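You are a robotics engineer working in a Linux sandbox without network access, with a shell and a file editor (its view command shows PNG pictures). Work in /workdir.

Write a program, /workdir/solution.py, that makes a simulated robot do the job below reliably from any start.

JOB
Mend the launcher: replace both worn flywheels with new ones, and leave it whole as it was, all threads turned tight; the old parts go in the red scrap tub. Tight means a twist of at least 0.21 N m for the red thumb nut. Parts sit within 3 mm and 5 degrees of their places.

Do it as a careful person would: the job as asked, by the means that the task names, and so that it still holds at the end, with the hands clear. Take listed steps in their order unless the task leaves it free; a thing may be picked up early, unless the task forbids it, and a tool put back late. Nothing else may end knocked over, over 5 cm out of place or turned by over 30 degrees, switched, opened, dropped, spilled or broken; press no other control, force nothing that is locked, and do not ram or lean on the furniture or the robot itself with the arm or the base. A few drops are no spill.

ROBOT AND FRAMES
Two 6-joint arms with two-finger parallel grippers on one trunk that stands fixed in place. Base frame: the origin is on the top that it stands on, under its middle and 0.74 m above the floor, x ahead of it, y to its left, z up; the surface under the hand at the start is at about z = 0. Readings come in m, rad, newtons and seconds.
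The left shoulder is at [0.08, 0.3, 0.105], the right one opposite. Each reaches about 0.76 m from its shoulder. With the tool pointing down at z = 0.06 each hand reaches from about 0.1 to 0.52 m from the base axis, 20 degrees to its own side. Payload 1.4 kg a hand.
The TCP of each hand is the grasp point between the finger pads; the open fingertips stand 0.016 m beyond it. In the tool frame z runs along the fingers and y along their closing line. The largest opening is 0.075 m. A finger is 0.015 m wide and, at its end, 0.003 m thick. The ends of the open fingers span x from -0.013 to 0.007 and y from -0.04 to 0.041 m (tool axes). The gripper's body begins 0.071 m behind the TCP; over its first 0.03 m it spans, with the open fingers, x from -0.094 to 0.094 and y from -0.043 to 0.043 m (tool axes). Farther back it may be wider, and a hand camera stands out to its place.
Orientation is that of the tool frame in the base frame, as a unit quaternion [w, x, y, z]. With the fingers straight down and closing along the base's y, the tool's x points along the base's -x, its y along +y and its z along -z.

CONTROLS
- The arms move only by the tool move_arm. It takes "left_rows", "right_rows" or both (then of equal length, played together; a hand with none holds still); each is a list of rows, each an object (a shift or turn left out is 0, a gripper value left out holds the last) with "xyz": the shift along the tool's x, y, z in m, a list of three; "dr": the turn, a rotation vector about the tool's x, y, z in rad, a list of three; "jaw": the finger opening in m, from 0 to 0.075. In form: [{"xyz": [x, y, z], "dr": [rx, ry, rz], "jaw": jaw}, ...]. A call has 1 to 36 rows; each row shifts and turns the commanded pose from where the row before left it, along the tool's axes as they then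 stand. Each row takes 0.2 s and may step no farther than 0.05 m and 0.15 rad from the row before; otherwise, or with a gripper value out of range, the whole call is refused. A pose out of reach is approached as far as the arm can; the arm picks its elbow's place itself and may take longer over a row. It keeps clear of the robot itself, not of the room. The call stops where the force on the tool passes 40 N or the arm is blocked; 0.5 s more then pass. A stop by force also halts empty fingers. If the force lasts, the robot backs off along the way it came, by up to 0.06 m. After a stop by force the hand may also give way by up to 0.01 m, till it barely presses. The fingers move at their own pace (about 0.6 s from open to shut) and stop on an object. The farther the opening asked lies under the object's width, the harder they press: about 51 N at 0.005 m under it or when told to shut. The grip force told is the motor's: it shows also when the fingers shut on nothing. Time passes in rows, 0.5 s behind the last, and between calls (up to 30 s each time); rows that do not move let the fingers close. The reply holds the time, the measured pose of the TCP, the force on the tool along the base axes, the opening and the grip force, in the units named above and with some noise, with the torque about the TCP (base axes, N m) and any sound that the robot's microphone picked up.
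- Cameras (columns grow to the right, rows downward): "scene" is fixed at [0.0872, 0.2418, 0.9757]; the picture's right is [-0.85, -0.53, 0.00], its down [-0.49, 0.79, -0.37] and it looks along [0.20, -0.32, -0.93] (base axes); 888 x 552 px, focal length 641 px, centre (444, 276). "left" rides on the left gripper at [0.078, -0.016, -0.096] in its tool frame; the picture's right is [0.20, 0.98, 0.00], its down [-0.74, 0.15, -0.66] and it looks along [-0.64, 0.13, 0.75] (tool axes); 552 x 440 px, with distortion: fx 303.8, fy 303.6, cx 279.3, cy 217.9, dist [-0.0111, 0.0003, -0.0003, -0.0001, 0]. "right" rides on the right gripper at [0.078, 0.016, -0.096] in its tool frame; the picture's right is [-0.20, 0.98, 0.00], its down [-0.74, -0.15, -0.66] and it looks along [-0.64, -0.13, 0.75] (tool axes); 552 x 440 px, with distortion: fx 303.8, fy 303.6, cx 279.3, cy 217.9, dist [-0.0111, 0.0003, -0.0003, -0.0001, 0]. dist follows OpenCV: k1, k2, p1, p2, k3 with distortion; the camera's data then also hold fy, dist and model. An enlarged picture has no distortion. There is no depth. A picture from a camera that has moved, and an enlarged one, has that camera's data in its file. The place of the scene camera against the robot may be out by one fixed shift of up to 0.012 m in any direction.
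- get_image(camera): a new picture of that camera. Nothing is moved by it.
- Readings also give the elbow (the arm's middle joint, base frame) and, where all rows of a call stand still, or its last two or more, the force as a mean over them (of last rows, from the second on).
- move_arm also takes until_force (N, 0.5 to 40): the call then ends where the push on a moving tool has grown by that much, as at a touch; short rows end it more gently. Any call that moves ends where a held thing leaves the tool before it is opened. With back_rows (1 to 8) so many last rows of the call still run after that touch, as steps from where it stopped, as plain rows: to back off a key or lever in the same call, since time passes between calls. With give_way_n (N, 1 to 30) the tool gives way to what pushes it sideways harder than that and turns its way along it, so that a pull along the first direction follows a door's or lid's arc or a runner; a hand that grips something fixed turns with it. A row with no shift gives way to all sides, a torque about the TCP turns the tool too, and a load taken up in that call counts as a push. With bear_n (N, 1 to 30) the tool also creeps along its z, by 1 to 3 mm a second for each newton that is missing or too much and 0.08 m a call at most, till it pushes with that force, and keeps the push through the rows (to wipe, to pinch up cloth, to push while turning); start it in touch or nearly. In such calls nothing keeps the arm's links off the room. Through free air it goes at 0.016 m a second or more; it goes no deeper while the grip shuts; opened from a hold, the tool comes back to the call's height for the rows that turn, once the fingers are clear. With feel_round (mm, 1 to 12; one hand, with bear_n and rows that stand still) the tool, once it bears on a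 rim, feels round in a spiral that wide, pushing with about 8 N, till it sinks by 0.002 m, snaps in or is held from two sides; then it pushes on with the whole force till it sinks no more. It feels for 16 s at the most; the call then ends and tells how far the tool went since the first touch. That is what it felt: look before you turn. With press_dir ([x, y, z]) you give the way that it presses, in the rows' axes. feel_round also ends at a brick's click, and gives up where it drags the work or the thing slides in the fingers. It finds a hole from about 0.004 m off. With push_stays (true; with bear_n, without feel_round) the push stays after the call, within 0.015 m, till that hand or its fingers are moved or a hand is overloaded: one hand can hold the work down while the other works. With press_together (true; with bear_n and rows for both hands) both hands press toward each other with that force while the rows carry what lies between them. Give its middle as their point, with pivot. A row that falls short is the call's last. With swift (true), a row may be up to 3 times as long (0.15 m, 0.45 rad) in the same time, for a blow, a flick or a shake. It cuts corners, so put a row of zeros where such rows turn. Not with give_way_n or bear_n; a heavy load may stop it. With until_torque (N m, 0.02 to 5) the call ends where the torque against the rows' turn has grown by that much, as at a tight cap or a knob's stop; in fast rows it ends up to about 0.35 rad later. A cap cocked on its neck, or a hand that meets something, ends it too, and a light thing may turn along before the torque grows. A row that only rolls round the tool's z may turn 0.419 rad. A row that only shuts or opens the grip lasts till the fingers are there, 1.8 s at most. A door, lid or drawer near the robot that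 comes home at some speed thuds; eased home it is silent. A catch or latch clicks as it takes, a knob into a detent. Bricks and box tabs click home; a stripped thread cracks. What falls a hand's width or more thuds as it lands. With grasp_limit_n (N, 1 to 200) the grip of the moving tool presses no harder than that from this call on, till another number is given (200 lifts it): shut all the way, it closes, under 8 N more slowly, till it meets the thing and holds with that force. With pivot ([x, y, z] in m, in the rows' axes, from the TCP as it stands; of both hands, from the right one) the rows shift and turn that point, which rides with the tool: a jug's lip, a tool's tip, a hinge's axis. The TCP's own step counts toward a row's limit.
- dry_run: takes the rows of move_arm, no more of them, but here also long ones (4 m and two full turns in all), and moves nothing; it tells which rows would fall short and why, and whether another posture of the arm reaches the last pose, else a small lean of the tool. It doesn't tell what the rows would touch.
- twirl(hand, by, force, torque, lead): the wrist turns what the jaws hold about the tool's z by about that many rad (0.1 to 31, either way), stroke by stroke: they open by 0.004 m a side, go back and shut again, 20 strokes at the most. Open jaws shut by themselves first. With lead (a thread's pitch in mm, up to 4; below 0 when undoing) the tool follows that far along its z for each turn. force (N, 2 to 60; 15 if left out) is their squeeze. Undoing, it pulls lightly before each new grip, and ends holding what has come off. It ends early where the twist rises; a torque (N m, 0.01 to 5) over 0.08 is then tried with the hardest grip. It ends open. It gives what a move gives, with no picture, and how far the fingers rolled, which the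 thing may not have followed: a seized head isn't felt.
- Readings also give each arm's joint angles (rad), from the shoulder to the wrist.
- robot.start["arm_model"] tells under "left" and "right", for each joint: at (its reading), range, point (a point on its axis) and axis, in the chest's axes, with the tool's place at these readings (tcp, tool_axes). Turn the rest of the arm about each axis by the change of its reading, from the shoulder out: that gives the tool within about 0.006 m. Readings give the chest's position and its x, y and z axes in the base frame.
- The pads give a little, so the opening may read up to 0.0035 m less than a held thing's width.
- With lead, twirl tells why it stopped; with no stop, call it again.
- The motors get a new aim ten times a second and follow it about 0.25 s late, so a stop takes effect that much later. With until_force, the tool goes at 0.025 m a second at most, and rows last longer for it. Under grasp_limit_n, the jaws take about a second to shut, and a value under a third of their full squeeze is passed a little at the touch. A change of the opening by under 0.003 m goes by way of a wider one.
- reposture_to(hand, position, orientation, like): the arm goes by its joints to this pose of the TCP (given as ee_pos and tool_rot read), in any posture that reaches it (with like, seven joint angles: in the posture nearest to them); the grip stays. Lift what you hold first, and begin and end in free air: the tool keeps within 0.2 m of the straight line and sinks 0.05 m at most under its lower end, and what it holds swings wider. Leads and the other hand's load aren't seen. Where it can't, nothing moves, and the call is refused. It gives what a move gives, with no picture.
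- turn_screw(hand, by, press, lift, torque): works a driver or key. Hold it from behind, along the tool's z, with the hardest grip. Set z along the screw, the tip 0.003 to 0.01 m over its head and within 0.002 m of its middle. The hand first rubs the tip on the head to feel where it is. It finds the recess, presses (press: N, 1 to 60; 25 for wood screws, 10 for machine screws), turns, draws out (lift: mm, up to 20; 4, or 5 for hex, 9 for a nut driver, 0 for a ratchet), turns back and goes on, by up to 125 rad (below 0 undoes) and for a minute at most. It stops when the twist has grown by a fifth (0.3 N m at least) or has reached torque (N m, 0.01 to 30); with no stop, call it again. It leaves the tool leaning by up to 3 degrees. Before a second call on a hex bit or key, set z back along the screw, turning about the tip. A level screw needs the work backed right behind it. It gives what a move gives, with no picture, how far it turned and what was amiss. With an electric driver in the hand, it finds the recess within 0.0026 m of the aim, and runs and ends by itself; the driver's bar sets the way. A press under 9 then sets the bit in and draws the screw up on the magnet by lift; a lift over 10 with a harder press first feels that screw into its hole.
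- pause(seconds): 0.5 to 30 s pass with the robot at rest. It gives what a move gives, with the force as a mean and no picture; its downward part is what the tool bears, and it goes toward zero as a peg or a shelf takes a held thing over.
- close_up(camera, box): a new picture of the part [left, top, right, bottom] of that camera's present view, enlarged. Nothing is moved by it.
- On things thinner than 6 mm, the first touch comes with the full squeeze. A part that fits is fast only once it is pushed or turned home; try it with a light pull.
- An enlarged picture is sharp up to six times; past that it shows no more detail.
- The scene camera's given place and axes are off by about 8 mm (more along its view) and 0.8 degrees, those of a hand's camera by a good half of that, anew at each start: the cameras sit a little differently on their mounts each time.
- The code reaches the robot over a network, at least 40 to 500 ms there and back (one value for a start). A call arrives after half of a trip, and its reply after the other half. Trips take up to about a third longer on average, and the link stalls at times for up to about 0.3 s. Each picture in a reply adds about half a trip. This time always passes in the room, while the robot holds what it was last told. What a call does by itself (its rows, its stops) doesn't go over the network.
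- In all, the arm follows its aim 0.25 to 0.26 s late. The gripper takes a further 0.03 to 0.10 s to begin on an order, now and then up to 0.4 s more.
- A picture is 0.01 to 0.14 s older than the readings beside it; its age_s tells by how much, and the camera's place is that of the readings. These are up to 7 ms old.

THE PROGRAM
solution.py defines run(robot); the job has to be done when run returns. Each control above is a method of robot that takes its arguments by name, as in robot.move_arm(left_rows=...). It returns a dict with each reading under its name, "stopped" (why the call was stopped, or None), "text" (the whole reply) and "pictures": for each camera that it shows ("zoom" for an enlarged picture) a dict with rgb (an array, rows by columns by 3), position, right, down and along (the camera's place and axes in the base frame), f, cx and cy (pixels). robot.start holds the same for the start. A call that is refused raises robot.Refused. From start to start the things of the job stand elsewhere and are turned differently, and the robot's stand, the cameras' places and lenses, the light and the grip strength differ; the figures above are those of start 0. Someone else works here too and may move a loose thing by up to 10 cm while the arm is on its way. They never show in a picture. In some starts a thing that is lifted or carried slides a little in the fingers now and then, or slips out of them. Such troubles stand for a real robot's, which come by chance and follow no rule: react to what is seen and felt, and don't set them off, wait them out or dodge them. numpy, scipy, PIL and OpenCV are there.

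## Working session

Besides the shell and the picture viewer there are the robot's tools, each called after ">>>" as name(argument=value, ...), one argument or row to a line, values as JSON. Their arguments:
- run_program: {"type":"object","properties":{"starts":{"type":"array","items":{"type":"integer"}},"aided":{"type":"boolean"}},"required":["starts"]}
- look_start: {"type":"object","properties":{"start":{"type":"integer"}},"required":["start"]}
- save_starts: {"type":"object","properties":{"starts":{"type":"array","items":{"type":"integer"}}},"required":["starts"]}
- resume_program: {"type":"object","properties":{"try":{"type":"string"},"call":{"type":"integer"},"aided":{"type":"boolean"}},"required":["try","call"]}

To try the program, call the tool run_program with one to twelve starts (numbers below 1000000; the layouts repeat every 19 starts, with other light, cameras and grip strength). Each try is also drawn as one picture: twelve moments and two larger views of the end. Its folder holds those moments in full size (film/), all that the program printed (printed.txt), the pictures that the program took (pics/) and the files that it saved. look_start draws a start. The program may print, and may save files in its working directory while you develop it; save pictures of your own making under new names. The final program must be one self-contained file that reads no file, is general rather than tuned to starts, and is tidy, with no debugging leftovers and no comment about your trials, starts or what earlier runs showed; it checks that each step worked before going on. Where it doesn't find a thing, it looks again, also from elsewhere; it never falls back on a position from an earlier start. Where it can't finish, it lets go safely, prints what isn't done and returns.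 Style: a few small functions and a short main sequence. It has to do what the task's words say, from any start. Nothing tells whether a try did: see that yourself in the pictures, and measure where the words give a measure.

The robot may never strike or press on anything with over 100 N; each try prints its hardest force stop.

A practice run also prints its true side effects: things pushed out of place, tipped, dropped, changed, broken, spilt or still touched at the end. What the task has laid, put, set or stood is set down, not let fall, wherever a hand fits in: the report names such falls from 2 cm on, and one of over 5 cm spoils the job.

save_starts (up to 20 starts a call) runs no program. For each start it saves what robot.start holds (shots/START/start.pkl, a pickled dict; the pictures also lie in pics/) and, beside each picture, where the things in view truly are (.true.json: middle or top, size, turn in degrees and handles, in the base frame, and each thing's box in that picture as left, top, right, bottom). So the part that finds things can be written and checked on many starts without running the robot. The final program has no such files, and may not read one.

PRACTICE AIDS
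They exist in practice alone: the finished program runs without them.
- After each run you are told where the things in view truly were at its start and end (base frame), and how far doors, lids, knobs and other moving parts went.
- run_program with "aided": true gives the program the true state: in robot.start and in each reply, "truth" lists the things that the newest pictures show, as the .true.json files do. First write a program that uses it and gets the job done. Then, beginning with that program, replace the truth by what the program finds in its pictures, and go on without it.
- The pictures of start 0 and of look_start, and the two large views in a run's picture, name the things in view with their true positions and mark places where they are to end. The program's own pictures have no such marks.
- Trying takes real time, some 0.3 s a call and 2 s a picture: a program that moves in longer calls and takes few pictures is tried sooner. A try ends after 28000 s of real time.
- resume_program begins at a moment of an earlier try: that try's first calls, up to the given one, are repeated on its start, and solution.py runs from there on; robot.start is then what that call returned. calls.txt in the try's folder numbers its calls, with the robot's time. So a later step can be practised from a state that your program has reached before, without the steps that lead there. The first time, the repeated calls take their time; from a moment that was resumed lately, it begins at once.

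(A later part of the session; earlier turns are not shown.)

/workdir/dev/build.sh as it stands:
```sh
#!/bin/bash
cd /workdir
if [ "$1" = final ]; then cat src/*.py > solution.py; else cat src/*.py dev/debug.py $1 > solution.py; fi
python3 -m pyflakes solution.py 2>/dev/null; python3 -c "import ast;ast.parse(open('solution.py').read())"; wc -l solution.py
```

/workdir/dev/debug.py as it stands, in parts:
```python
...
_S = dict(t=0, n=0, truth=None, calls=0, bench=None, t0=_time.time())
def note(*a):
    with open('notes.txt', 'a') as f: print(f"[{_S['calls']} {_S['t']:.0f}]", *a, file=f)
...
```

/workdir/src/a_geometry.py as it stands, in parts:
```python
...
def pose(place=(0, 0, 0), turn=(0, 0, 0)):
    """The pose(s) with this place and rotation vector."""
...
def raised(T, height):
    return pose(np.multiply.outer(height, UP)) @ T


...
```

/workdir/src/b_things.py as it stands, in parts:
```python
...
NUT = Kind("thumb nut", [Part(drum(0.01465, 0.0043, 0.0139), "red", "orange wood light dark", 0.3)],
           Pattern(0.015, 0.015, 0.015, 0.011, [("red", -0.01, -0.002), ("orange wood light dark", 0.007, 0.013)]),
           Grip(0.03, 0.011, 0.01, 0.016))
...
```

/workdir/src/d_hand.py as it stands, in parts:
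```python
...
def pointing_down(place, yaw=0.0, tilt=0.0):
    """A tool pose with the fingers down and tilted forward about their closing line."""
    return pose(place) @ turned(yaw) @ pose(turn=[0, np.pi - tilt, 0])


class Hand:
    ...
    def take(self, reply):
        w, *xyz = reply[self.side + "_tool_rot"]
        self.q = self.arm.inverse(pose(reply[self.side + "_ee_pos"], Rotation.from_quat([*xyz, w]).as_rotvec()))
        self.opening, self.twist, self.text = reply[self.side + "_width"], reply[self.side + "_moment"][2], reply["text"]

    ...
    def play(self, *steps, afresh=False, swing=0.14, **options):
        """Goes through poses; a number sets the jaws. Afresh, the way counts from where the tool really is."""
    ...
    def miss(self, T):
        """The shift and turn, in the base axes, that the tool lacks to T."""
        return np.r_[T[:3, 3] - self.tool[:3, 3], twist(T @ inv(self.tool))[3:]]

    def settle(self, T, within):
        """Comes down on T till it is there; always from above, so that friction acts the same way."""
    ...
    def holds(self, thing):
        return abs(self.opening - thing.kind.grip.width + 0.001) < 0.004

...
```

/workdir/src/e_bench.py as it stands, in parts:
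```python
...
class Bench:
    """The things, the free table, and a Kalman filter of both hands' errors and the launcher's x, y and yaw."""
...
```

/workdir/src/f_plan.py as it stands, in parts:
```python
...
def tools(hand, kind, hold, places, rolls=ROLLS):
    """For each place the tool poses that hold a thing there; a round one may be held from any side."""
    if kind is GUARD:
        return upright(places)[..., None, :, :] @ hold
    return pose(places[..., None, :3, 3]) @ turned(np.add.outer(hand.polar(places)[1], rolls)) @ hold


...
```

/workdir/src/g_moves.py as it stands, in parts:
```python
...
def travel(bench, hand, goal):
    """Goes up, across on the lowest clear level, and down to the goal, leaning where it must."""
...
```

```bash
cd /workdir && awk -F'[][ ]' '$2>=126 && $2<=200' runs/019_start1/notes.txt | cut -c1-170 | grep -v done; echo ......; awk -F'[][ ]' '$2>=236 && $2<=262' runs/019_start1/notes.txt | cut -c1-170 | grep -v done | head -40
```

```text
[126 314]       l 11 at [419.6 217.9 180.3] miss [ 1.8 -2.7 -1.4] [ 0.1  0.  -0.5] f [-6.2  1.4 -3.9] m 0.08 w 74.9 g 0.1
[127 314]     locate launcher l127 167/219,167/219,166/219 sd=1.0 at [407.67 103.01  -0.61] yaw 81.3 d=[-0.03 -1.29 -0.8 ] e=[-0.7  -1.07  1.07] [0.08 0.09 0.14]
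[127 314]     off_seat thumb nut 31/42,31/42,31/42 -0.1
[128 316]       l 1 at [419.8 217.7 180.7] miss [0. 0. 0.] [0. 0. 0.] f [0.  0.8 0.7] m 0.02 w 48.0 g 0.0
[129 317]       l 3 at [421.8 211.9 148.9] miss [-0.1  0.8  1. ] [-0.2 -0.4  0.1] f [-0.2  0.3 -0.3] m -0.05 w 48.0 g 0.1
[130 318]       l 3 at [421.7 213.1 127.7] miss [-0.  -0.4  0.2] [-0.1 -0.4 -0.1] f [-3.1  0.  -1.1] m 0.01 w 48.0 g 0.0
[130 318]   unscrew
[131 321]       l 7 at [421.9 209.2 127.9] miss [0.5 0.5 0.2] [0.3 0.2 0.6] f [-0.4  0.6  0.8] m -0.09 w 28.5 g 27.5
[132 324]       l 12 at [422.6 213.7 129.7] miss [ 1.   0.9 -1.6] [-0.3  0.3 -0.1] f [-4.2  0.5 -3.1] m 0.03 w 41.3 g 0.1
[133 328]       l 12 at [423.6 210.7 130.4] miss [-1.2 -1.1 -1.9] [-0.3  0.9  0.3] f [-7.1  3.8 -0.4] m -0.07 w 28.9 g 28.1
[134 331]       l 12 at [422.4 213.2 130. ] miss [ 1.2  1.4 -1.4] [ 0.   0.2 -0. ] f [-6.1  0.4 -2.9] m 0.06 w 41.7 g 0.1
[135 335]       l 12 at [424.  211.3 130.2] miss [-1.6 -1.6 -1.3] [-0.2  0.8 -0.1] f [-6.5  4.1  0.1] m -0.06 w 28.9 g 27.9
[136 338]       l 12 at [422.1 213.9 130.1] miss [ 1.5  0.7 -1.1] [-0.1  0.  -0.2] f [-4.1  1.4 -1.9] m 0.08 w 41.7 g 0.1
[137 342]       l 12 at [422.9 210.8 131.1] miss [-0.5 -1.2 -1.8] [-0.1  0.7  0.4] f [1.2 1.2 1. ] m -0.05 w 28.9 g 28.3
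[138 345]       l 12 at [422.8 213.8 130.4] miss [ 0.8  0.8 -1.1] [-0.3  0.3 -0.1] f [ 1.2 -0.5 -0.2] m 0.07 w 41.7 g 0.1
[139 349]       l 12 at [423.4 211.1 131.1] miss [-1.  -1.4 -1.4] [-0.   0.5  0.2] f [-2.6  2.9  0.1] m -0.03 w 28.5 g 27.5
[140 352]       l 12 at [422.6 213.3 131.9] miss [ 0.9  1.3 -2.1] [-0.1  0.3 -0.2] f [-4.1  1.1 -1.8] m 0.01 w 42.5 g 0.0
[141 356]       l 12 at [423.6 211.5 132. ] miss [-1.2 -1.8 -1.9] [-0.5  1.   0.3] f [-5.1  3.4 -0.2] m -0.08 w 28.1 g 26.6
[142 359]       l 12 at [421.9 212.4 131.9] miss [ 1.6  2.2 -1.7] [ 0.   0.4 -0.2] f [-5.8 -0.1 -3.7] m 0.05 w 42.1 g 0.2
[143 363]       l 12 at [424.  212.1 132.1] miss [-1.6 -2.4 -1.6] [-0.4  0.8  0.2] f [-2.4  2.8 -0.3] m -0.07 w 28.5 g 27.2
[144 366]       l 12 at [421.5 212.6 132.1] miss [ 2.   2.  -1.5] [ 0.   0.4 -0.2] f [-2.4 -1.  -1.8] m 0.03 w 41.7 g 0.0
[145 370]       l 12 at [423.3 212.1 132.9] miss [-0.9 -2.4 -2. ] [-0.3  0.7  0.4] f [-3.5  1.4  0.4] m -0.09 w 28.9 g 28.1
[146 373]       l 12 at [421.4 212.  133.1] miss [ 2.2  2.6 -2.2] [-0.2  0.5 -0.2] f [-2.2 -0.2 -1.3] m 0.05 w 41.7 g 0.1
[147 376]       l 12 at [423.2 212.6 133.6] miss [-0.8 -2.9 -2.2] [-0.5  1.  -0.1] f [1.1 1.5 1.5] m -0.11 w 28.9 g 28.1
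[148 380]       l 12 at [420.7 211.8 133.5] miss [ 2.9  2.7 -2.2] [-0.1  0.4 -0. ] f [ 3.5 -1.   1.8] m 0.04 w 41.7 g 0.1
[149 383]       l 12 at [423.1 212.4 134.2] miss [-0.7 -2.7 -2.4] [-0.5  1.   0. ] f [0.  2.3 0.2] m -0.11 w 28.5 g 27.5
[150 386]       l 12 at [421.8 212.5 133.9] miss [ 1.7  2.1 -2.1] [-0.   0.1 -0.3] f [-5.   0.3 -2.8] m 0.05 w 42.5 g 0.0
[151 390]       l 12 at [423.1 212.9 134.6] miss [-0.8 -3.2 -2.5] [-0.8  1.  -0. ] f [-4.1  4.9  0.6] m -0.05 w 28.1 g 26.6
[152 393]       l 12 at [421.3 212.8 134.3] miss [ 2.3  1.7 -2.2] [ 0.1  0.3 -0.2] f [-3.7  0.5 -1.6] m 0.05 w 42.1 g 0.0
[153 397]       l 12 at [422.8 212.8 134.7] miss [-0.4 -3.1 -2.2] [-0.6  0.8 -0. ] f [-3.2  2.9 -0.5] m -0.09 w 28.5 g 26.0
[154 400]       l 12 at [421.7 210.9 135.2] miss [ 1.9  3.6 -2.6] [-0.1  0.6 -0.2] f [-5.7  2.  -3.1] m 0.06 w 42.1 g 0.1
[155 404]       l 12 at [422.8 213.  135.7] miss [-0.5 -3.3 -2.8] [-0.7  0.9 -0.2] f [1.3 1.5 1. ] m -0.05 w 28.9 g 27.3
[156 407]       l 12 at [420.6 212.2 135. ] miss [ 3.   2.3 -2. ] [ 0.   0.2 -0. ] f [-4.2  0.9 -1.8] m 0.02 w 42.5 g 0.0
[157 411]       l 12 at [422.9 213.1 136.2] miss [-0.5 -3.4 -2.9] [-0.8  0.7 -0.2] f [-6.8  3.5  1. ] m -0.08 w 28.9 g 26.3
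[158 414]       l 12 at [419.8 211.6 135.7] miss [ 3.7  2.9 -2.4] [ 0.   0.2 -0.2] f [-6.4  1.2 -3.8] m 0.07 w 41.7 g 0.1
[159 418]       l 12 at [422.9 213.4 136.5] miss [-0.5 -3.7 -2.8] [-0.7  0.5  0.1] f [-1.8  3.   0.8] m -0.03 w 28.9 g 27.8
[160 421]       l 12 at [420.5 212.7 136.1] miss [ 3.1  1.8 -2.3] [ 0.   0.2 -0.2] f [-2.3 -0.8 -0.7] m 0.03 w 41.7 g 0.1
[161 425]       l 12 at [422.2 213.4 135.7] miss [ 0.1 -3.7 -1.6] [-0.6  0.4  0.1] f [-4.8  3.2  0.1] m -0.07 w 28.5 g 27.5
[162 428]       l 12 at [421.  211.4 136.8] miss [ 2.5  3.1 -2.6] [-0.   0.3 -0.2] f [-5.8  0.  -3.2] m 0.04 w 42.5 g 0.1
[163 431]       l 12 at [422.8 214.2 137.1] miss [-0.5 -4.5 -2.6] [-0.9  0.7 -0.4] f [-6.3  3.4 -0.2] m -0.06 w 28.1 g 26.3
[164 435]       l 12 at [420.1 211.4 137.6] miss [ 3.4  3.1 -3.1] [-0.2  0.1 -0. ] f [-4.6  0.8 -2.6] m 0.06 w 42.1 g 0.1
[165 438]       l 12 at [422.4 214.1 138.4] miss [-0.  -4.4 -3.5] [-0.8  0.7  0.1] f [3.  0.6 1.7] m -0.15 w 28.1 g 27.4
[166 441]       l 12 at [420.1 211.8 137.6] miss [ 3.4  2.7 -2.7] [ 0.   0.3 -0.3] f [-1.1 -0.8 -1. ] m -0.01 w 42.1 g 0.0
[167 445]       l 12 at [422.7 214.  138.5] miss [-0.3 -4.3 -3.2] [-0.8  0.7 -0.2] f [-0.8  3.6  1.2] m -0.07 w 28.5 g 27.7
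[168 448]       l 12 at [420.9 211.2 138.6] miss [ 2.7  3.3 -3.3] [ 0.   0.2 -0. ] f [-5.1 -0.2 -2.9] m 0.06 w 42.5 g 0.1
[169 452]       l 12 at [422.8 213.7 138.7] miss [-0.4 -4.  -3.3] [-1.   0.8  0.2] f [-5.5  4.2  0.2] m -0.05 w 28.5 g 27.3
[170 455]       l 12 at [419.8 209.9 138.6] miss [ 3.8  4.6 -3.2] [-0.2  0.5 -0.1] f [ 2.7 -0.2  0.7] m 0.04 w 41.7 g 0.2
[171 458]       reply stopped in row 8 (left hand): the held thing left the tool; the commanded pose is now the measured one stopped in row 8 (left hand): the held thing 
[171 458] !! Trying again: the left hand was stopped (stopped in row 8 (left hand): the held thing left the tool; the commanded pose is now the measured one).
[171 458]   make_safe
[172 459]       l 1 at [434.5 205.4 141. ] miss [0. 0. 0.] [0. 0. 0.] f [-0.4  0.9 -0.5] m -0.02 w 16.0 g 0.1
[173 460]       l 3 at [432.  205.8 187.6] miss [ 2.5 -0.4  2.4] [-0.1 -0.3  0.1] f [-6.5  2.5 -4.6] m -0.03 w 16.0 g 0.1
[173 460]   plan thumb nut at [424.52 211.73 107.37] left tilt 0.3 relay False
[173 460]   pick
[174 461]       l 1 at [432.5 206.1 187.7] miss [0. 0. 0.] [0. 0. 0.] f [-2.1  1.1 -1.1] m 0.0 w 74.9 g 0.0
[175 462]       l 2 at [423.  210.  178.3] miss [-1.4  2.4 -0.3] [0.1 0.1 0.6] f [-1.4  1.6 -1.1] m -0.02 w 74.9 g 0.1
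[176 462]     locate launcher l176 143/227,143/227,142/227 sd=1.0 at [405.6  104.64   0.19] yaw 82.4 d=[-2.3   1.32  0.21] e=[ 4.36  1.06 -1.23] [-0.15  0.02 -1.1 ]
[176 462]     off_seat thumb nut 39/45,39/45,38/45 7.3
[177 465]       l 1 at [422.3 211.2 177.1] miss [0. 0. 0.] [0. 0. 0.] f [-1.3  0.4 -1.2] m -0.02 w 49.5 g 0.1
[178 466]       l 3 at [417.3 213.5 159. ] miss [ 0.1  1.1 -1.3] [-0.1  0.   0.3] f [2.  0.  0.7] m 0.03 w 47.6 g 0.1
[179 467]       l 3 at [417.9 215.4 135.9] miss [-0.5 -0.8 -0.2] [-0.2 -0.3 -0.2] f [ 2.1 -0.9  1. ] m 0.0 w 47.6 g 0.0
[180 468]       l 3 at [418.6 215.2 137. ] miss [-1.2 -0.6 -1.3] [ 0.2  0.3 -0.1] f [ 1.3 -1.5  0.1] m 0.02 w 47.6 g 0.1
[181 470]       l 3 at [416.9 215.2 136.2] miss [ 0.5 -0.6 -0.5] [ 0.2 -0.  -0. ] f [1.9 0.1 2.7] m 0.02 w 47.6 g 0.1
[182 471]       l 3 at [417.6 214.  136.4] miss [-0.1  0.6 -0.7] [-0.   0.2  0. ] f [1.8 1.1 0.8] m -0.01 w 47.6 g 0.0
[182 471]   unscrew
[183 474]       l 7 at [423.5 217.5 135.7] miss [-5.3 -5.6  0.2] [-1.3  1.4  1.6] f [4.6 0.4 1.9] m -0.36 w 27.7 g 24.0
[184 477]       l 13 at [418.6 217.1 136.3] miss [ 1.  -0.3 -0.4] [-0.4  0.4 -0. ] f [-4.3 -0.3 -2.7] m 0.1 w 41.7 g 0.0
[185 481]       l 13 at [430.2 223.6 139.9] miss [-12.  -11.7  -4. ] [-2.6  3.6 -0.8] f [-1.1  2.3 -2.2] m 0.04 w 5.1 g 0.0
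[185 481] !! Trying again: the thumb nut is not between the fingers.
[185 481]   make_safe
[186 482]       l 1 at [432.9 220.1 140.1] miss [0. 0. 0.] [0. 0. 0.] f [1.1 1.6 0.9] m -0.02 w 17.5 g 0.0
[187 483]       l 3 at [422.8 217.  186. ] miss [10.1  3.1  4. ] [ 0.9 -3.6  0.4] f [-4.6  1.6 -5.6] m 0.02 w 17.5 g 0.0
[187 483]   plan thumb nut at [420.3  213.95 107.88] left tilt 0.3 relay False
[187 483]   pick
[188 485]       l 1 at [421.5 214.6 186.7] miss [0. 0. 0.] [0. 0. 0.] f [-1.6  1.8 -1.9] m -0.03 w 74.9 g 0.1
[189 487]       l 10 at [417.3 212.8 176.4] miss [0.2 2.1 2. ] [ 0.2 -0.6 -0.3] f [ 6.1 -2.4  1.9] m 0.08 w 74.9 g 0.1
[190 487]     locate launcher l190 133/230,133/230,130/229 sd=1.0 at [404.74 105.73   0.15] yaw 83.6 d=[-1.24  0.82  0.15] e=[ 3.76  0.5  -0.86] [-0.17 -0.   -1.32]
[190 487]     off_seat thumb nut 35/44,35/44,35/44 7.8
[191 490]       l 1 at [416.6 210.9 176.3] miss [0. 0. 0.] [0. 0. 0.] f [-5.5  1.7 -3.3] m -0.04 w 48.0 g 0.2
[192 491]       l 3 at [414.5 216.9 157.8] miss [-0.1 -0.5  0.4] [ 0.1 -0.2 -0.1] f [ 3.3 -1.3  2.4] m 0.02 w 48.0 g 0.0
[193 492]       l 3 at [415.  216.2 136.8] miss [-0.6  0.2 -0.7] [ 0.1 -0.2 -0.1] f [ 1.2 -1.5  0.8] m 0.01 w 48.0 g 0.1
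[193 492]   unscrew
[194 495]       l 7 at [414.8 212.7 136.9] miss [ 0.2  0.6 -1. ] [0.3 0.1 1.5] f [-2.9  1.9  0.2] m -0.19 w 28.5 g 25.6
[195 496]       l 1 at [414.8 212.6 137.2] miss [0.2 0.7 5.6] [ 0.1 -0.5  0.8] f [-3.   1.5 -2.5] m -0.16 w 28.5 g 25.4
[196 497]       l 1 at [415.2 212.7 137.3] miss [-0.1  0.6 -1.4] [ 0.3 -0.1  0.3] f [ 4.3 -2.4  3.7] m 0.0 w 28.5 g 25.5
[197 500]       l 12 at [416.6 219.6 137.6] miss [-0.4 -1.4 -1.7] [-0.3  0.6 -0.3] f [-4.8  0.8 -3.1] m 0.04 w 42.5 g 0.0
[198 503]       l 12 at [414.4 211.6 138.2] miss [ 0.7  1.7 -2.4] [0.6 0.4 0.1] f [1.2 0.2 2.1] m -0.04 w 28.1 g 27.2
[199 504]       l 1 at [414.5 212.4 143.9] miss [ 0.6  1.  -1.1] [0.5 0.3 0. ] f [-2.1  0.9 -1.5] m -0.01 w 28.1 g 27.4
[200 505]       l 1 at [414.7 213.3 155.3] miss [ 0.4  0.  -1. ] [0.4 0.5 0. ] f [-3.   0.5 -2.5] m -0.02 w 28.1 g 27.2
[200 505]   set_down
......
[236 566]       l 17 at [ 299.3 -151.9   90.6] miss [-0.4  3.4 -8. ] [ 0.5 -0.1  0.3] f [-4.   6.1 -2.2] m 0.02 w 50.3 g 59.6
[237 566]     load worn flywheel 78/107 shift [-1.01  0.22  1.46] turn [-0.37 -2.1   0.04]
[237 566]     locate scrap tub l237 58/142,56/142 sd=None at [ 333.18 -150.46   -1.02] yaw 0.1 d=[ 0. -0. -0.]
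[238 567]       l 2 at [ 313.1 -169.5   97.5] miss [ 2.5 -4.  15.1] [-2.1 -1.2  0. ] f [-0.4  0.1 -1.5] m 0.0 w 50.3 g 60.0
[239 567]     load worn flywheel 78/105 shift [-0.33  0.03  1.27] turn [ 0.08  1.04 -0.01]
[239 567]     locate scrap tub l239 75/131,59/133 sd=1.2 at [ 337.25 -153.94    3.43] yaw 1.6 d=[ 4.07 -3.48  4.44]
[240 569]       l 2 at [ 303.7 -154.6  102.8] miss [-1.9  2.9 -8.5] [ 1.4  1.  -0.1] f [ 0.5 -0.9 -0.8] m 0.02 w 50.3 g 59.6
[241 570]       l 3 at [ 301.6 -152.    78.7] miss [ 0.3  0.5 -9.3] [0.9 0.7 0. ] f [ 1.2 -1.8  1.6] m -0.01 w 50.3 g 60.2
[242 571]       l 3 at [ 301.6 -152.    61.8] miss [0.3 0.4 7.5] [-0.6 -0.6 -0.1] f [-1.1  2.4 -0.2] m -0.03 w 50.3 g 60.1
[243 572]       l 3 at [ 300.7 -148.4   62.4] miss [ 1.2 -3.2  7. ] [-1.4 -0.8 -0.2] f [-0.7 -1.5 -2.1] m 0.0 w 50.3 g 59.7
[244 574]       l 3 at [ 301.9 -152.1   72.8] miss [ 0.   0.5 -3.4] [0.4 0.2 0. ] f [ 1.8 -2.8 -0.4] m 0.0 w 50.3 g 60.1
[245 575]       l 3 at [ 303.  -154.    76.8] miss [-1.1  2.4 -7.4] [ 1.3  0.6 -0. ] f [-0.2  0.3 -0.8] m -0.01 w 50.3 g 59.8
[245 575] !! Trying again: the left hand does not get to its place.
[245 575]   make_safe
[245 575]   set_down
[246 578]       l 14 at [ 201.2 -146.7   82. ] miss [-3.4 -0.4 -0.1] [-0.1  0.3 -0.4] f [ 1.4 -5.2  1.2] m 0.05 w 50.3 g 59.6
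[247 578]     load worn flywheel 70/105 shift [0.01 0.05 0.04] turn [-0.09  0.01  0.01]
[248 580]       l 3 at [ 196.9 -145.3   31.9] miss [ 1.  -1.8  5.1] [-1.   0.1  0.1] f [ 1.5 -3.  -0.2] m 0.01 w 50.3 g 59.4
[249 581]       l 3 at [ 197.1 -148.7   37.1] miss [ 0.7  1.6 -0.1] [ 0.4 -0.1 -0. ] f [ 1.  -3.1  0.4] m 0.0 w 50.3 g 59.6
[250 582]       l 3 at [ 196.7 -147.1   38.4] miss [ 1.1  0.  -1.4] [ 0.1 -0.1  0.3] f [ 1.2 -3.6  0.7] m 0.03 w 50.3 g 59.7
[251 583]       l 1 at [ 198.3 -146.7   32.1] miss [-0.5 -0.4 -2.1] [ 0.2 -0.1  0.1] f [ 1.7 -4.7  0.5] m 0.04 w 50.3 g 59.6
[252 584]       l 1 at [ 197.5 -147.3   27.7] miss [ 0.3  0.2 -8.7] [0.4 0.  0.2] f [ 2.6 -7.   4.1] m -0.05 w 50.3 g 60.1
[252 584]   set_down
[253 585]       l 3 at [ 196.4 -146.1   73.4] miss [ 1.4 -1.   8.5] [-0.3 -0.2 -0. ] f [-0.2  2.  -1.3] m -0.01 w 50.3 g 60.1
[254 585]     load worn flywheel 73/106 shift [0.   0.11 0.03] turn [-0.17  0.08  0.03]
[255 587]       l 3 at [ 197.4 -147.9   37.4] miss [ 0.4  0.9 -0.4] [-0.4 -0.  -0.3] f [ 0.  -0.4 -0.5] m 0.02 w 50.3 g 59.8
[256 588]       l 1 at [ 197.7 -148.3   31.3] miss [ 0.2  1.3 -1.3] [-0.2 -0.1 -0.2] f [-0.1  0.4 -0.1] m -0.03 w 50.3 g 59.8
[257 588]       l 1 at [ 197.2 -148.1   27.1] miss [ 0.6  1.1 -8.1] [ 0.7  0.2 -0.1] f [-1.1  4.   3.6] m 0.03 w 50.3 g 60.1
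[257 588]   set_down
[258 590]       l 3 at [ 196.9 -147.    70.8] miss [ 0.9 -0.1 11.2] [-0.6 -0.1  0.2] f [-3.9 12.  -4. ] m -0.01 w 50.3 g 60.2
[259 590]     load worn flywheel 81/105 shift [ 0.01  0.01 -0.05] turn [-0.07 -0.02  0.02]
[260 591]       l 3 at [ 198.9 -147.6   35.2] miss [-1.   0.5  1.8] [-0.5 -0.  -0. ] f [ 0.7 -3.2  0.7] m -0.01 w 50.3 g 59.7
[261 592]       l 1 at [ 199.  -146.2   28.5] miss [-1.2 -0.9  1.5] [-0.7 -0.2 -0.1] f [ 1.3 -3.   1. ] m 0.0 w 50.3 g 59.7
[262 593]       l 1 at [ 197.5 -146.6   27.8] miss [ 0.3 -0.5 -8.9] [0.6 0.4 0.1] f [ 2.1 -6.1  3.4] m -0.03 w 50.3 g 59.7
[262 593] Traceback (most recent call last):
[262 593] !!     ~~~~^^^^^^^^^^^^^^^
[262 593] END real 728
```

```bash
cd /workdir && awk -F'[][ ]' '$2>=60 && $2<=113' runs/019_start1/notes.txt | cut -c1-130 | grep -v done | awk 'NR<12 || NR%6<2' ; echo; awk -F'[][ ]' '$2>=58 && $2<=200' runs/019_start0/notes.txt | cut -c1-130 | grep -v done | awk 'NR%8<2'; ls runs/019_start1 | grep -v fit_; sed -n '131,133p' runs/019_start1/calls.txt | cut -c1-600
```

```text
[60 120]       r 1 at [388.5  -9.8 177.8] miss [0. 0. 0.] [0. 0. 0.] f [-1.2 -1.7 -2. ] m -0.02 w 48.0 g 0.1
[61 121]       r 3 at [389.2  -3.3 148.3] miss [-0.7 -2.5  1.5] [ 0.1 -0.4 -0.3] f [4.6 3.1 3.1] m 0.0 w 48.0 g 0.1
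[62 122]       r 3 at [389.7  -6.1 127.8] miss [-1.2  0.2  0. ] [ 0.2 -0.1  0.1] f [5.8 5.1 2.7] m -0.01 w 48.0 g 0.0
[63 124]       r 3 at [388.7  -6.8 128. ] miss [-0.2  0.9 -0.2] [-0.2  0.3  0.2] f [1.4 1.9 2.5] m 0.01 w 48.0 g 0.2
[64 125]       r 3 at [388.3  -4.9 131.6] miss [ 0.2 -0.9 -3.7] [-0.3  0.6 -0. ] f [1.6 0.5 1.4] m 0.01 w 48.0 g 0.0
[65 126]       r 3 at [388.1  -5.3 131.3] miss [ 0.4 -0.6 -3.5] [-0.  -0.1 -0. ] f [ 0.4 -0.1  0.7] m 0.0 w 48.0 g 0.0
[66 127]       r 3 at [388.7  -5.6 124.3] miss [-0.2 -0.3  3.5] [ 0.2 -0.3  0.1] f [2.  0.6 1.5] m -0.02 w 48.0 g 0.0
[66 127]   unscrew
[67 130]       r 7 at [391.9  -7.8 124.4] miss [-0.3  0.7  3.6] [-0.   0.2  0.5] f [-0.2 -0.7 -0.1] m -0.11 w 28.5 g 26.6
[68 133]       r 13 at [386.1  -3.  124.3] miss [1.4 0.4 3.7] [-0.1 -0.6 -0.4] f [-4.8 -5.1 -3.5] m 0.02 w 42.5 g 0.1
[69 137]       r 13 at [391.   -7.5 124.2] miss [0.6 0.4 4.1] [0.2 0.4 0.3] f [-7.8 -5.4  0.2] m -0.1 w 28.9 g 28.1
[70 140]       r 13 at [385.2  -3.3 124.1] miss [2.3 0.7 4.3] [-0.3 -0.4 -0.8] f [-3.2 -4.  -1.9] m 0.07 w 41.7 g 0.0
[71 144]       r 13 at [391.6  -8.4 124. ] miss [-0.   1.3  4.7] [ 0.7  0.2 -0. ] f [-6.3 -3.7 -3.9] m -0.14 w 28.9 g 28.4
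[76 162]       r 13 at [387.1  -2.7 125.6] miss [0.4 0.1 3.8] [-0.1 -0.3 -0.4] f [3.6 3.3 2.1] m 0.07 w 42.1 g 0.0
[77 166]       r 13 at [392.   -8.5 124.6] miss [-0.4  1.4  5.2] [0.6 0.3 0.1] f [-7.8 -4.3 -3.7] m -0.1 w 28.5 g 29.0
[82 184]       r 13 at [386.8  -3.  125.7] miss [0.7 0.4 4.8] [-0.2 -0.4 -0.5] f [-2.9 -3.2 -1.3] m 0.06 w 42.5 g 0.1
[83 188]       r 13 at [391.8  -7.5 125.5] miss [-0.2  0.4  5.4] [0.4 0.5 0.5] f [-3.3 -2.  -2.2] m -0.07 w 28.5 g 26.6
[88 206]       r 13 at [386.4  -2.5 127.5] miss [ 1.1 -0.1  4.1] [-0.2 -0.4 -0.6] f [-2.6 -4.  -2.2] m 0.06 w 42.5 g 0.0
[89 210]       r 13 at [391.8  -8.2 126.9] miss [-0.2  1.1  5. ] [0.8 0.3 0.2] f [-2.6 -1.3 -1.3] m -0.07 w 28.9 g 27.4
[94 228]       r 13 at [386.8  -2.9 128.1] miss [0.7 0.3 4.6] [-0.2 -0.5 -0.4] f [-1.6 -3.6 -1.3] m 0.06 w 41.7 g 0.1
[95 232]       r 13 at [392.   -8.8 128.9] miss [-0.4  1.7  4.2] [0.7 0.4 0.3] f [0.6 0.3 0.4] m -0.07 w 28.9 g 27.6
[100 249]       r 13 at [387.2  -2.2 129.8] miss [ 0.3 -0.4  3.9] [-0.1 -0.3 -0.5] f [-2.9 -4.2 -2.5] m 0.07 w 41.7 g 0.0
[101 253]       r 13 at [391.5  -7.2 129.8] miss [0.1 0.1 4.3] [0.6 0.1 0.5] f [-4.2 -2.3 -3.2] m -0.1 w 28.5 g 28.6
[106 272]       r 13 at [386.5  -2.  131.1] miss [ 1.  -0.6  3.7] [ 0.3 -0.3 -0.3] f [-3.1 -5.3 -2.4] m 0.07 w 42.5 g 0.2
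[107 275]       r 13 at [392.2  -8.5 130.7] miss [-0.6  1.4  4.5] [1.  0.5 0.3] f [1.7 1.9 0.9] m -0.08 w 28.9 g 27.6
[112 290]       r 1 at [391.7  -7.4 136.6] miss [-0.1  0.3  5.8] [ 0.7 -0.1  0.3] f [ 0.8  0.8 -1. ] m -0.06 w 28.9 g 27.1
[113 291]       r 1 at [390.4  -6.6 149.1] miss [ 1.2 -0.5  4.8] [0.4 0.1 0. ] f [-3.2 -1.6 -1.8] m -0.04 w 28.9 g 26.5

[58 121]       r 1 at [ 180.  -457.1  188.7] miss [0. 0. 0.] [0. 0. 0.] f [-0.5  1.7 -0.8] m 0.0 w 75.0 g 0.2
[63 130]   unscrew
[64 133]       r 6 at [200.1 -16.9 128.9] miss [0.2 0.  0.6] [0.3 0.1 0.9] f [-0.4 -2.3 -1.6] m -0.02 w 28.6 g 29.6
[71 155]       r 11 at [196.7 -14.4 130.6] miss [ 1.8 -1.6  0.6] [-0.2 -0.  -0.6] f [2.6 4.7 1.8] m 0.07 w 42.6 g 0.1
[72 158]       r 11 at [201.1 -17.3 131. ] miss [-0.8  0.4  0.9] [0.1 0.4 1.1] f [1.7 1.8 1.5] m -0.09 w 28.6 g 29.0
[79 181]       r 11 at [196.5 -15.4 132.7] miss [ 2.  -0.6  1. ] [-0.4 -0.1 -0.6] f [0.4 2.4 1.7] m 0.07 w 42.3 g 0.1
[80 184]       r 11 at [200.9 -17.5 133.8] miss [-0.6  0.6  0.4] [-0.5  0.3  0.9] f [0.3 1.2 2.2] m -0.07 w 28.8 g 29.2
[87 207]       r 11 at [196.2 -15.9 135.3] miss [ 2.3 -0.1  0.7] [-0.3 -0.2 -0.6] f [1.8 2.9 1.2] m 0.05 w 41.7 g 0.1
[88 210]       r 11 at [200.5 -17.8 136.7] miss [-0.2  0.9 -0. ] [-0.3 -0.   1. ] f [-0.2  0.6  0.6] m -0.09 w 28.8 g 29.8
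[94 226]     load thumb nut 31/34 shift [-0.88  0.13  0.81] turn [-0.12  0.21  0.  ]
[95 227]       r 3 at [ 192.1 -124.9   37.2] miss [ 0.9  0.4 -0.5] [-0.1  0.1 -0.1] f [-0.3 -0.5  1.5] m 0.05 w 28.3 g 29.4
[101 233]     locate thumb nut r101 40/43,40/43 sd=1.2 at [ 194.88 -126.03   -0.39] yaw -15.9 d=[-0.12 -1.03 -0.39]
[101 233] MOVE thumb nut -> None  real 264
[105 242]     off_seat thumb nut 40/45,40/45,40/45 -0.2
[106 243]       l 1 at [227.3 203.7 180.6] miss [0. 0. 0.] [0. 0. 0.] f [ 1.   0.4 -0.1] m -0.05 w 47.9 g 0.1
[112 254]       l 11 at [228.1 204.  125.9] miss [ 1.  -0.7  3. ] [-0.4 -0.1 -0.3] f [-0.6 -1.3 -0.4] m 0.01 w 41.7 g 0.1
[113 258]       l 11 at [225.9 198.7 126.4] miss [1.  0.3 2.9] [ 0.  -0.1  0.5] f [-0.4  0.8  0.4] m -0.12 w 28.6 g 29.6
[120 280]       l 11 at [227.8 203.2 127.5] miss [1.3 0.  2.9] [-0.3  0.2 -0.4] f [-2.  -0.6 -0.8] m 0.03 w 41.7 g 0.0
[121 284]       l 11 at [226.4 199.5 127.6] miss [ 0.5 -0.5  3.2] [0.2 0.3 0.5] f [ 1.1  0.2 -0.1] m -0.09 w 28.8 g 29.4
[128 306]       l 11 at [228.5 203.1 127.8] miss [0.7 0.2 4.1] [-0.2 -0.1 -0.4] f [-2.3 -0.5 -1.9] m 0.03 w 42.6 g 0.0
[129 309]       l 11 at [226.1 199.3 128.2] miss [ 0.8 -0.4  4.1] [0.  0.2 0.5] f [2.8 0.9 1.5] m -0.08 w 28.6 g 29.3
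[136 332]       l 11 at [228.  202.7 129.6] miss [1.2 0.5 3.9] [-0.1 -0.1 -0.2] f [-3.  -0.4 -1.7] m 0.05 w 42.0 g 0.1
[137 335]       l 11 at [226.8 200.  129.7] miss [ 0.1 -1.   4.2] [ 0.   0.1 -0.1] f [-3.7  1.9 -0.4] m -0.11 w 28.6 g 28.8
[144 357]       l 11 at [227.4 203.  129.9] miss [1.8 0.3 5. ] [-0.1 -0.  -0.2] f [-1.7 -0.8 -1. ] m 0.05 w 42.3 g 0.0
[145 361]       l 11 at [226.2 199.6 130.4] miss [ 0.7 -0.7  4.9] [-0.1  0.1  0.3] f [-2.8  3.4 -0.1] m -0.08 w 28.8 g 29.9
[152 383]       l 11 at [227.7 202.5 131. ] miss [1.5 0.7 5.1] [-0.3  0.  -0.4] f [-2.5  0.  -3.5] m 0.07 w 42.0 g 0.1
[153 386]       l 11 at [226.7 200.2 131.1] miss [ 0.2 -1.3  5.1] [-0.2  0.3 -0. ] f [-1.9  2.3 -0.1] m -0.02 w 28.3 g 28.4
[159 398]       l 1 at [219.9 302.9  25.5] miss [0.6 0.7 0.2] [ 0.1 -0.3  0.1] f [0.8 1.  0.5] m -0.01 w 28.3 g 29.1
[160 399]       l 1 at [220.  303.8  16.5] miss [ 0.5 -0.3 -1.8] [ 0.2  0.  -0.1] f [ 1.  -0.2  4.8] m -0.06 w 28.3 g 28.9
[164 403]   plan guard at [214.36  91.37  99.99] right tilt 0.3 relay False
[165 411]       l 17 at [184.7 456.3 189.6] miss [-0.4  0.3  0.4] [0.1 0.3 0.7] f [-1.2 -1.8 -2.5] m -0.05 w 75.0 g 0.1
[170 420]     off_seat guard 102/107,102/107,102/107 -0.0
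[171 422]       r 1 at [217.7 118.5 194.1] miss [0. 0. 0.] [0. 0. 0.] f [0.9 1.2 1.1] m 0.0 w 70.0 g 0.0
[177 431]       r 9 at [318.4 -26.8  74.8] miss [ 0.7 -1.8  2.1] [ 0.5 -0.5  0.1] f [2.5 1.6 0.2] m -0.01 w 51.0 g 51.3
[178 431]     load guard 138/148 shift [ 0.53  0.44 -0.01] turn [-0.23 -0.37  0.04]
[184 438]       r 3 at [319.8 -27.9  54.3] miss [-0.2 -0.1  2.8] [-0.2  0.3 -0.3] f [-0.4 -0.2 -0.8] m 0.03 w 75.0 g 0.1
[185 439]       r 2 at [319.8 -27.8  78.4] miss [-0.2 -0.3 -1.3] [-0.1  0.1 -0.3] f [-0.7 -1.5 -1.6] m -0.01 w 75.0 g 0.0
[189 443]     locate launcher r189 86/86,71/97,87/87 sd=0.6 at [214.14  93.95   0.72] yaw 82.3 d=[0.72 0.5  0.95] e=[-0.5  -0.33 -
[189 443]     off_seat worn flywheel 60/126,26/131,18/135 None
[194 450]   set_down
[195 454]       r 14 at [ 302.7 -248.2   88.3] miss [-3.1 -0.3 -5.6] [-0.5  0.5  0.2] f [1.2 0.7 1.7] m 0.0 w 49.6 g 51.0
[200 459]       r 2 at [ 298.5 -246.4   21.8] miss [ 1.4  0.4 -0.6] [-0.1 -0.2 -0.1] f [-1.5 -0.5  1.4] m -0.01 w 60.5 g 0.1
calls.txt
film
film.png
notes.txt
pics
printed.txt
shots.pkl
solution.py
state_00.pkl
state_01.pkl
state_02.pkl
state_03.pkl
131 321.2 s move_arm
132 324.4 s move_arm
133 328.0 s move_arm
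```

```bash
cd /workdir && mkdir -p exp && cat > exp/e1.py <<'EOF'
def _run(robot):
    bench = Bench(robot); hand = bench.hands[0]
    place = pose([0.42, 0.214, 0.17]); hold = holds(NUT)[6]
    def rep(tag, T):
        L = _S['last']
        note('X', tag, 'miss', (hand.miss(T)[:3]*1000).round(1), np.degrees(hand.miss(T)[3:]).round(1), 'f', L['left_contact_force'], 'q', L['left_joint angles'])
    for mode in ('swift', 'plain'):
        way = tools(hand, NUT, hold, place, np.linspace(-1, 1, 12))
        travel(bench, hand, way[0]); hand.settle(way[0], 0.001)
        for k in range(12):
            opt = dict(swing=0.44, swift=True) if mode == 'swift' else {}
            hand.play(*way[1:], **opt); rep(f'{mode} hi', way[-1])
            hand.play(*way[::-1][1:], **opt); rep(f'{mode} lo', way[0])
    T = pointing_down([0.30, -0.152, 0.2], -1.1, 0.3)
    travel(bench, hand, T); rep('far', T)
    z = 0
    for dz in (-10, -10, 10, 10, -30, -4, -4, 30, -3, -3, -3, -3, 3, 3, 3, 3):
        z += dz; G = raised(T, z / 1000)
        hand.play(G); rep(f'dz {dz}', G)
        for _ in range(2):
            hand.take(robot.pause(seconds=1.0)); rep('   pause', G)
EOF
dev/build.sh exp/e1.py
```

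```text
1347 solution.py
```

>>> run_program(
  starts=[1],
  aided=true,
)

```text
start 1: the program ran to its end; ended at 266 s after 105 calls; force stops 0; side effects: none; picture: runs/020_start1/film.png
truly, at the start (base frame, m): launcher base middle [0.406, 0.108, 0.062], turned -98.0 degrees; wheel guard middle [0.406, 0.108, 0.104], turned -98.0 degrees; new flywheel middle [0.276, 0.355, 0.01], turned 54.0 degrees; new flywheel middle [0.379, 0.312, 0.01], turned 33.0 degrees; red thumb nut middle [0.422, 0.217, 0.115], turned -98.0 degrees; red thumb nut middle [0.39, -0.001, 0.115], turned -98.0 degrees; worn flywheel middle [0.413, 0.158, 0.069], turned -98.0 degrees; worn flywheel middle [0.398, 0.058, 0.069], turned -98.0 degrees; red scrap tub top [0.332, -0.145, 0.004], turned -90.0 degrees; drum gear middle [0.422, -0.305, 0.018], turned -79.0 degrees; double gear middle [0.337, -0.315, 0.01], turned -73.0 degrees; double gear middle [0.412, -0.395, 0.01], turned -56.0 degrees; crank pinion middle [0.332, -0.4, 0.028], turned -90.0 degrees; scrap tub middle [0.332, -0.145, 0.018], turned -90.0 degrees; bearing bridge middle [0.402, -0.6, 0.016], turned -90.0 degrees; bridge rest middle [0.402, -0.6, 0.006], turned -90.0 degrees
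truly, at the end (base frame, m): launcher base middle [0.406, 0.108, 0.062], turned -98.0 degrees; wheel guard middle [0.406, 0.108, 0.104], turned -98.0 degrees; new flywheel middle [0.276, 0.355, 0.01], turned 54.0 degrees; new flywheel middle [0.379, 0.312, 0.01], turned 33.0 degrees; red thumb nut middle [0.422, 0.217, 0.115], turned -98.0 degrees; red thumb nut middle [0.39, -0.001, 0.115], turned -98.0 degrees; worn flywheel middle [0.413, 0.158, 0.069], turned -98.0 degrees; worn flywheel middle [0.398, 0.058, 0.069], turned -98.0 degrees; red scrap tub top [0.332, -0.145, 0.004], turned -90.0 degrees; drum gear middle [0.422, -0.305, 0.018], turned -79.0 degrees; double gear middle [0.337, -0.315, 0.01], turned -73.0 degrees; double gear middle [0.412, -0.395, 0.01], turned -56.0 degrees; crank pinion middle [0.332, -0.4, 0.028], turned -90.0 degrees; scrap tub middle [0.332, -0.145, 0.018], turned -90.0 degrees; bearing bridge middle [0.402, -0.6, 0.016], turned -90.0 degrees; bridge rest middle [0.402, -0.6, 0.006], turned -90.0 degrees
```

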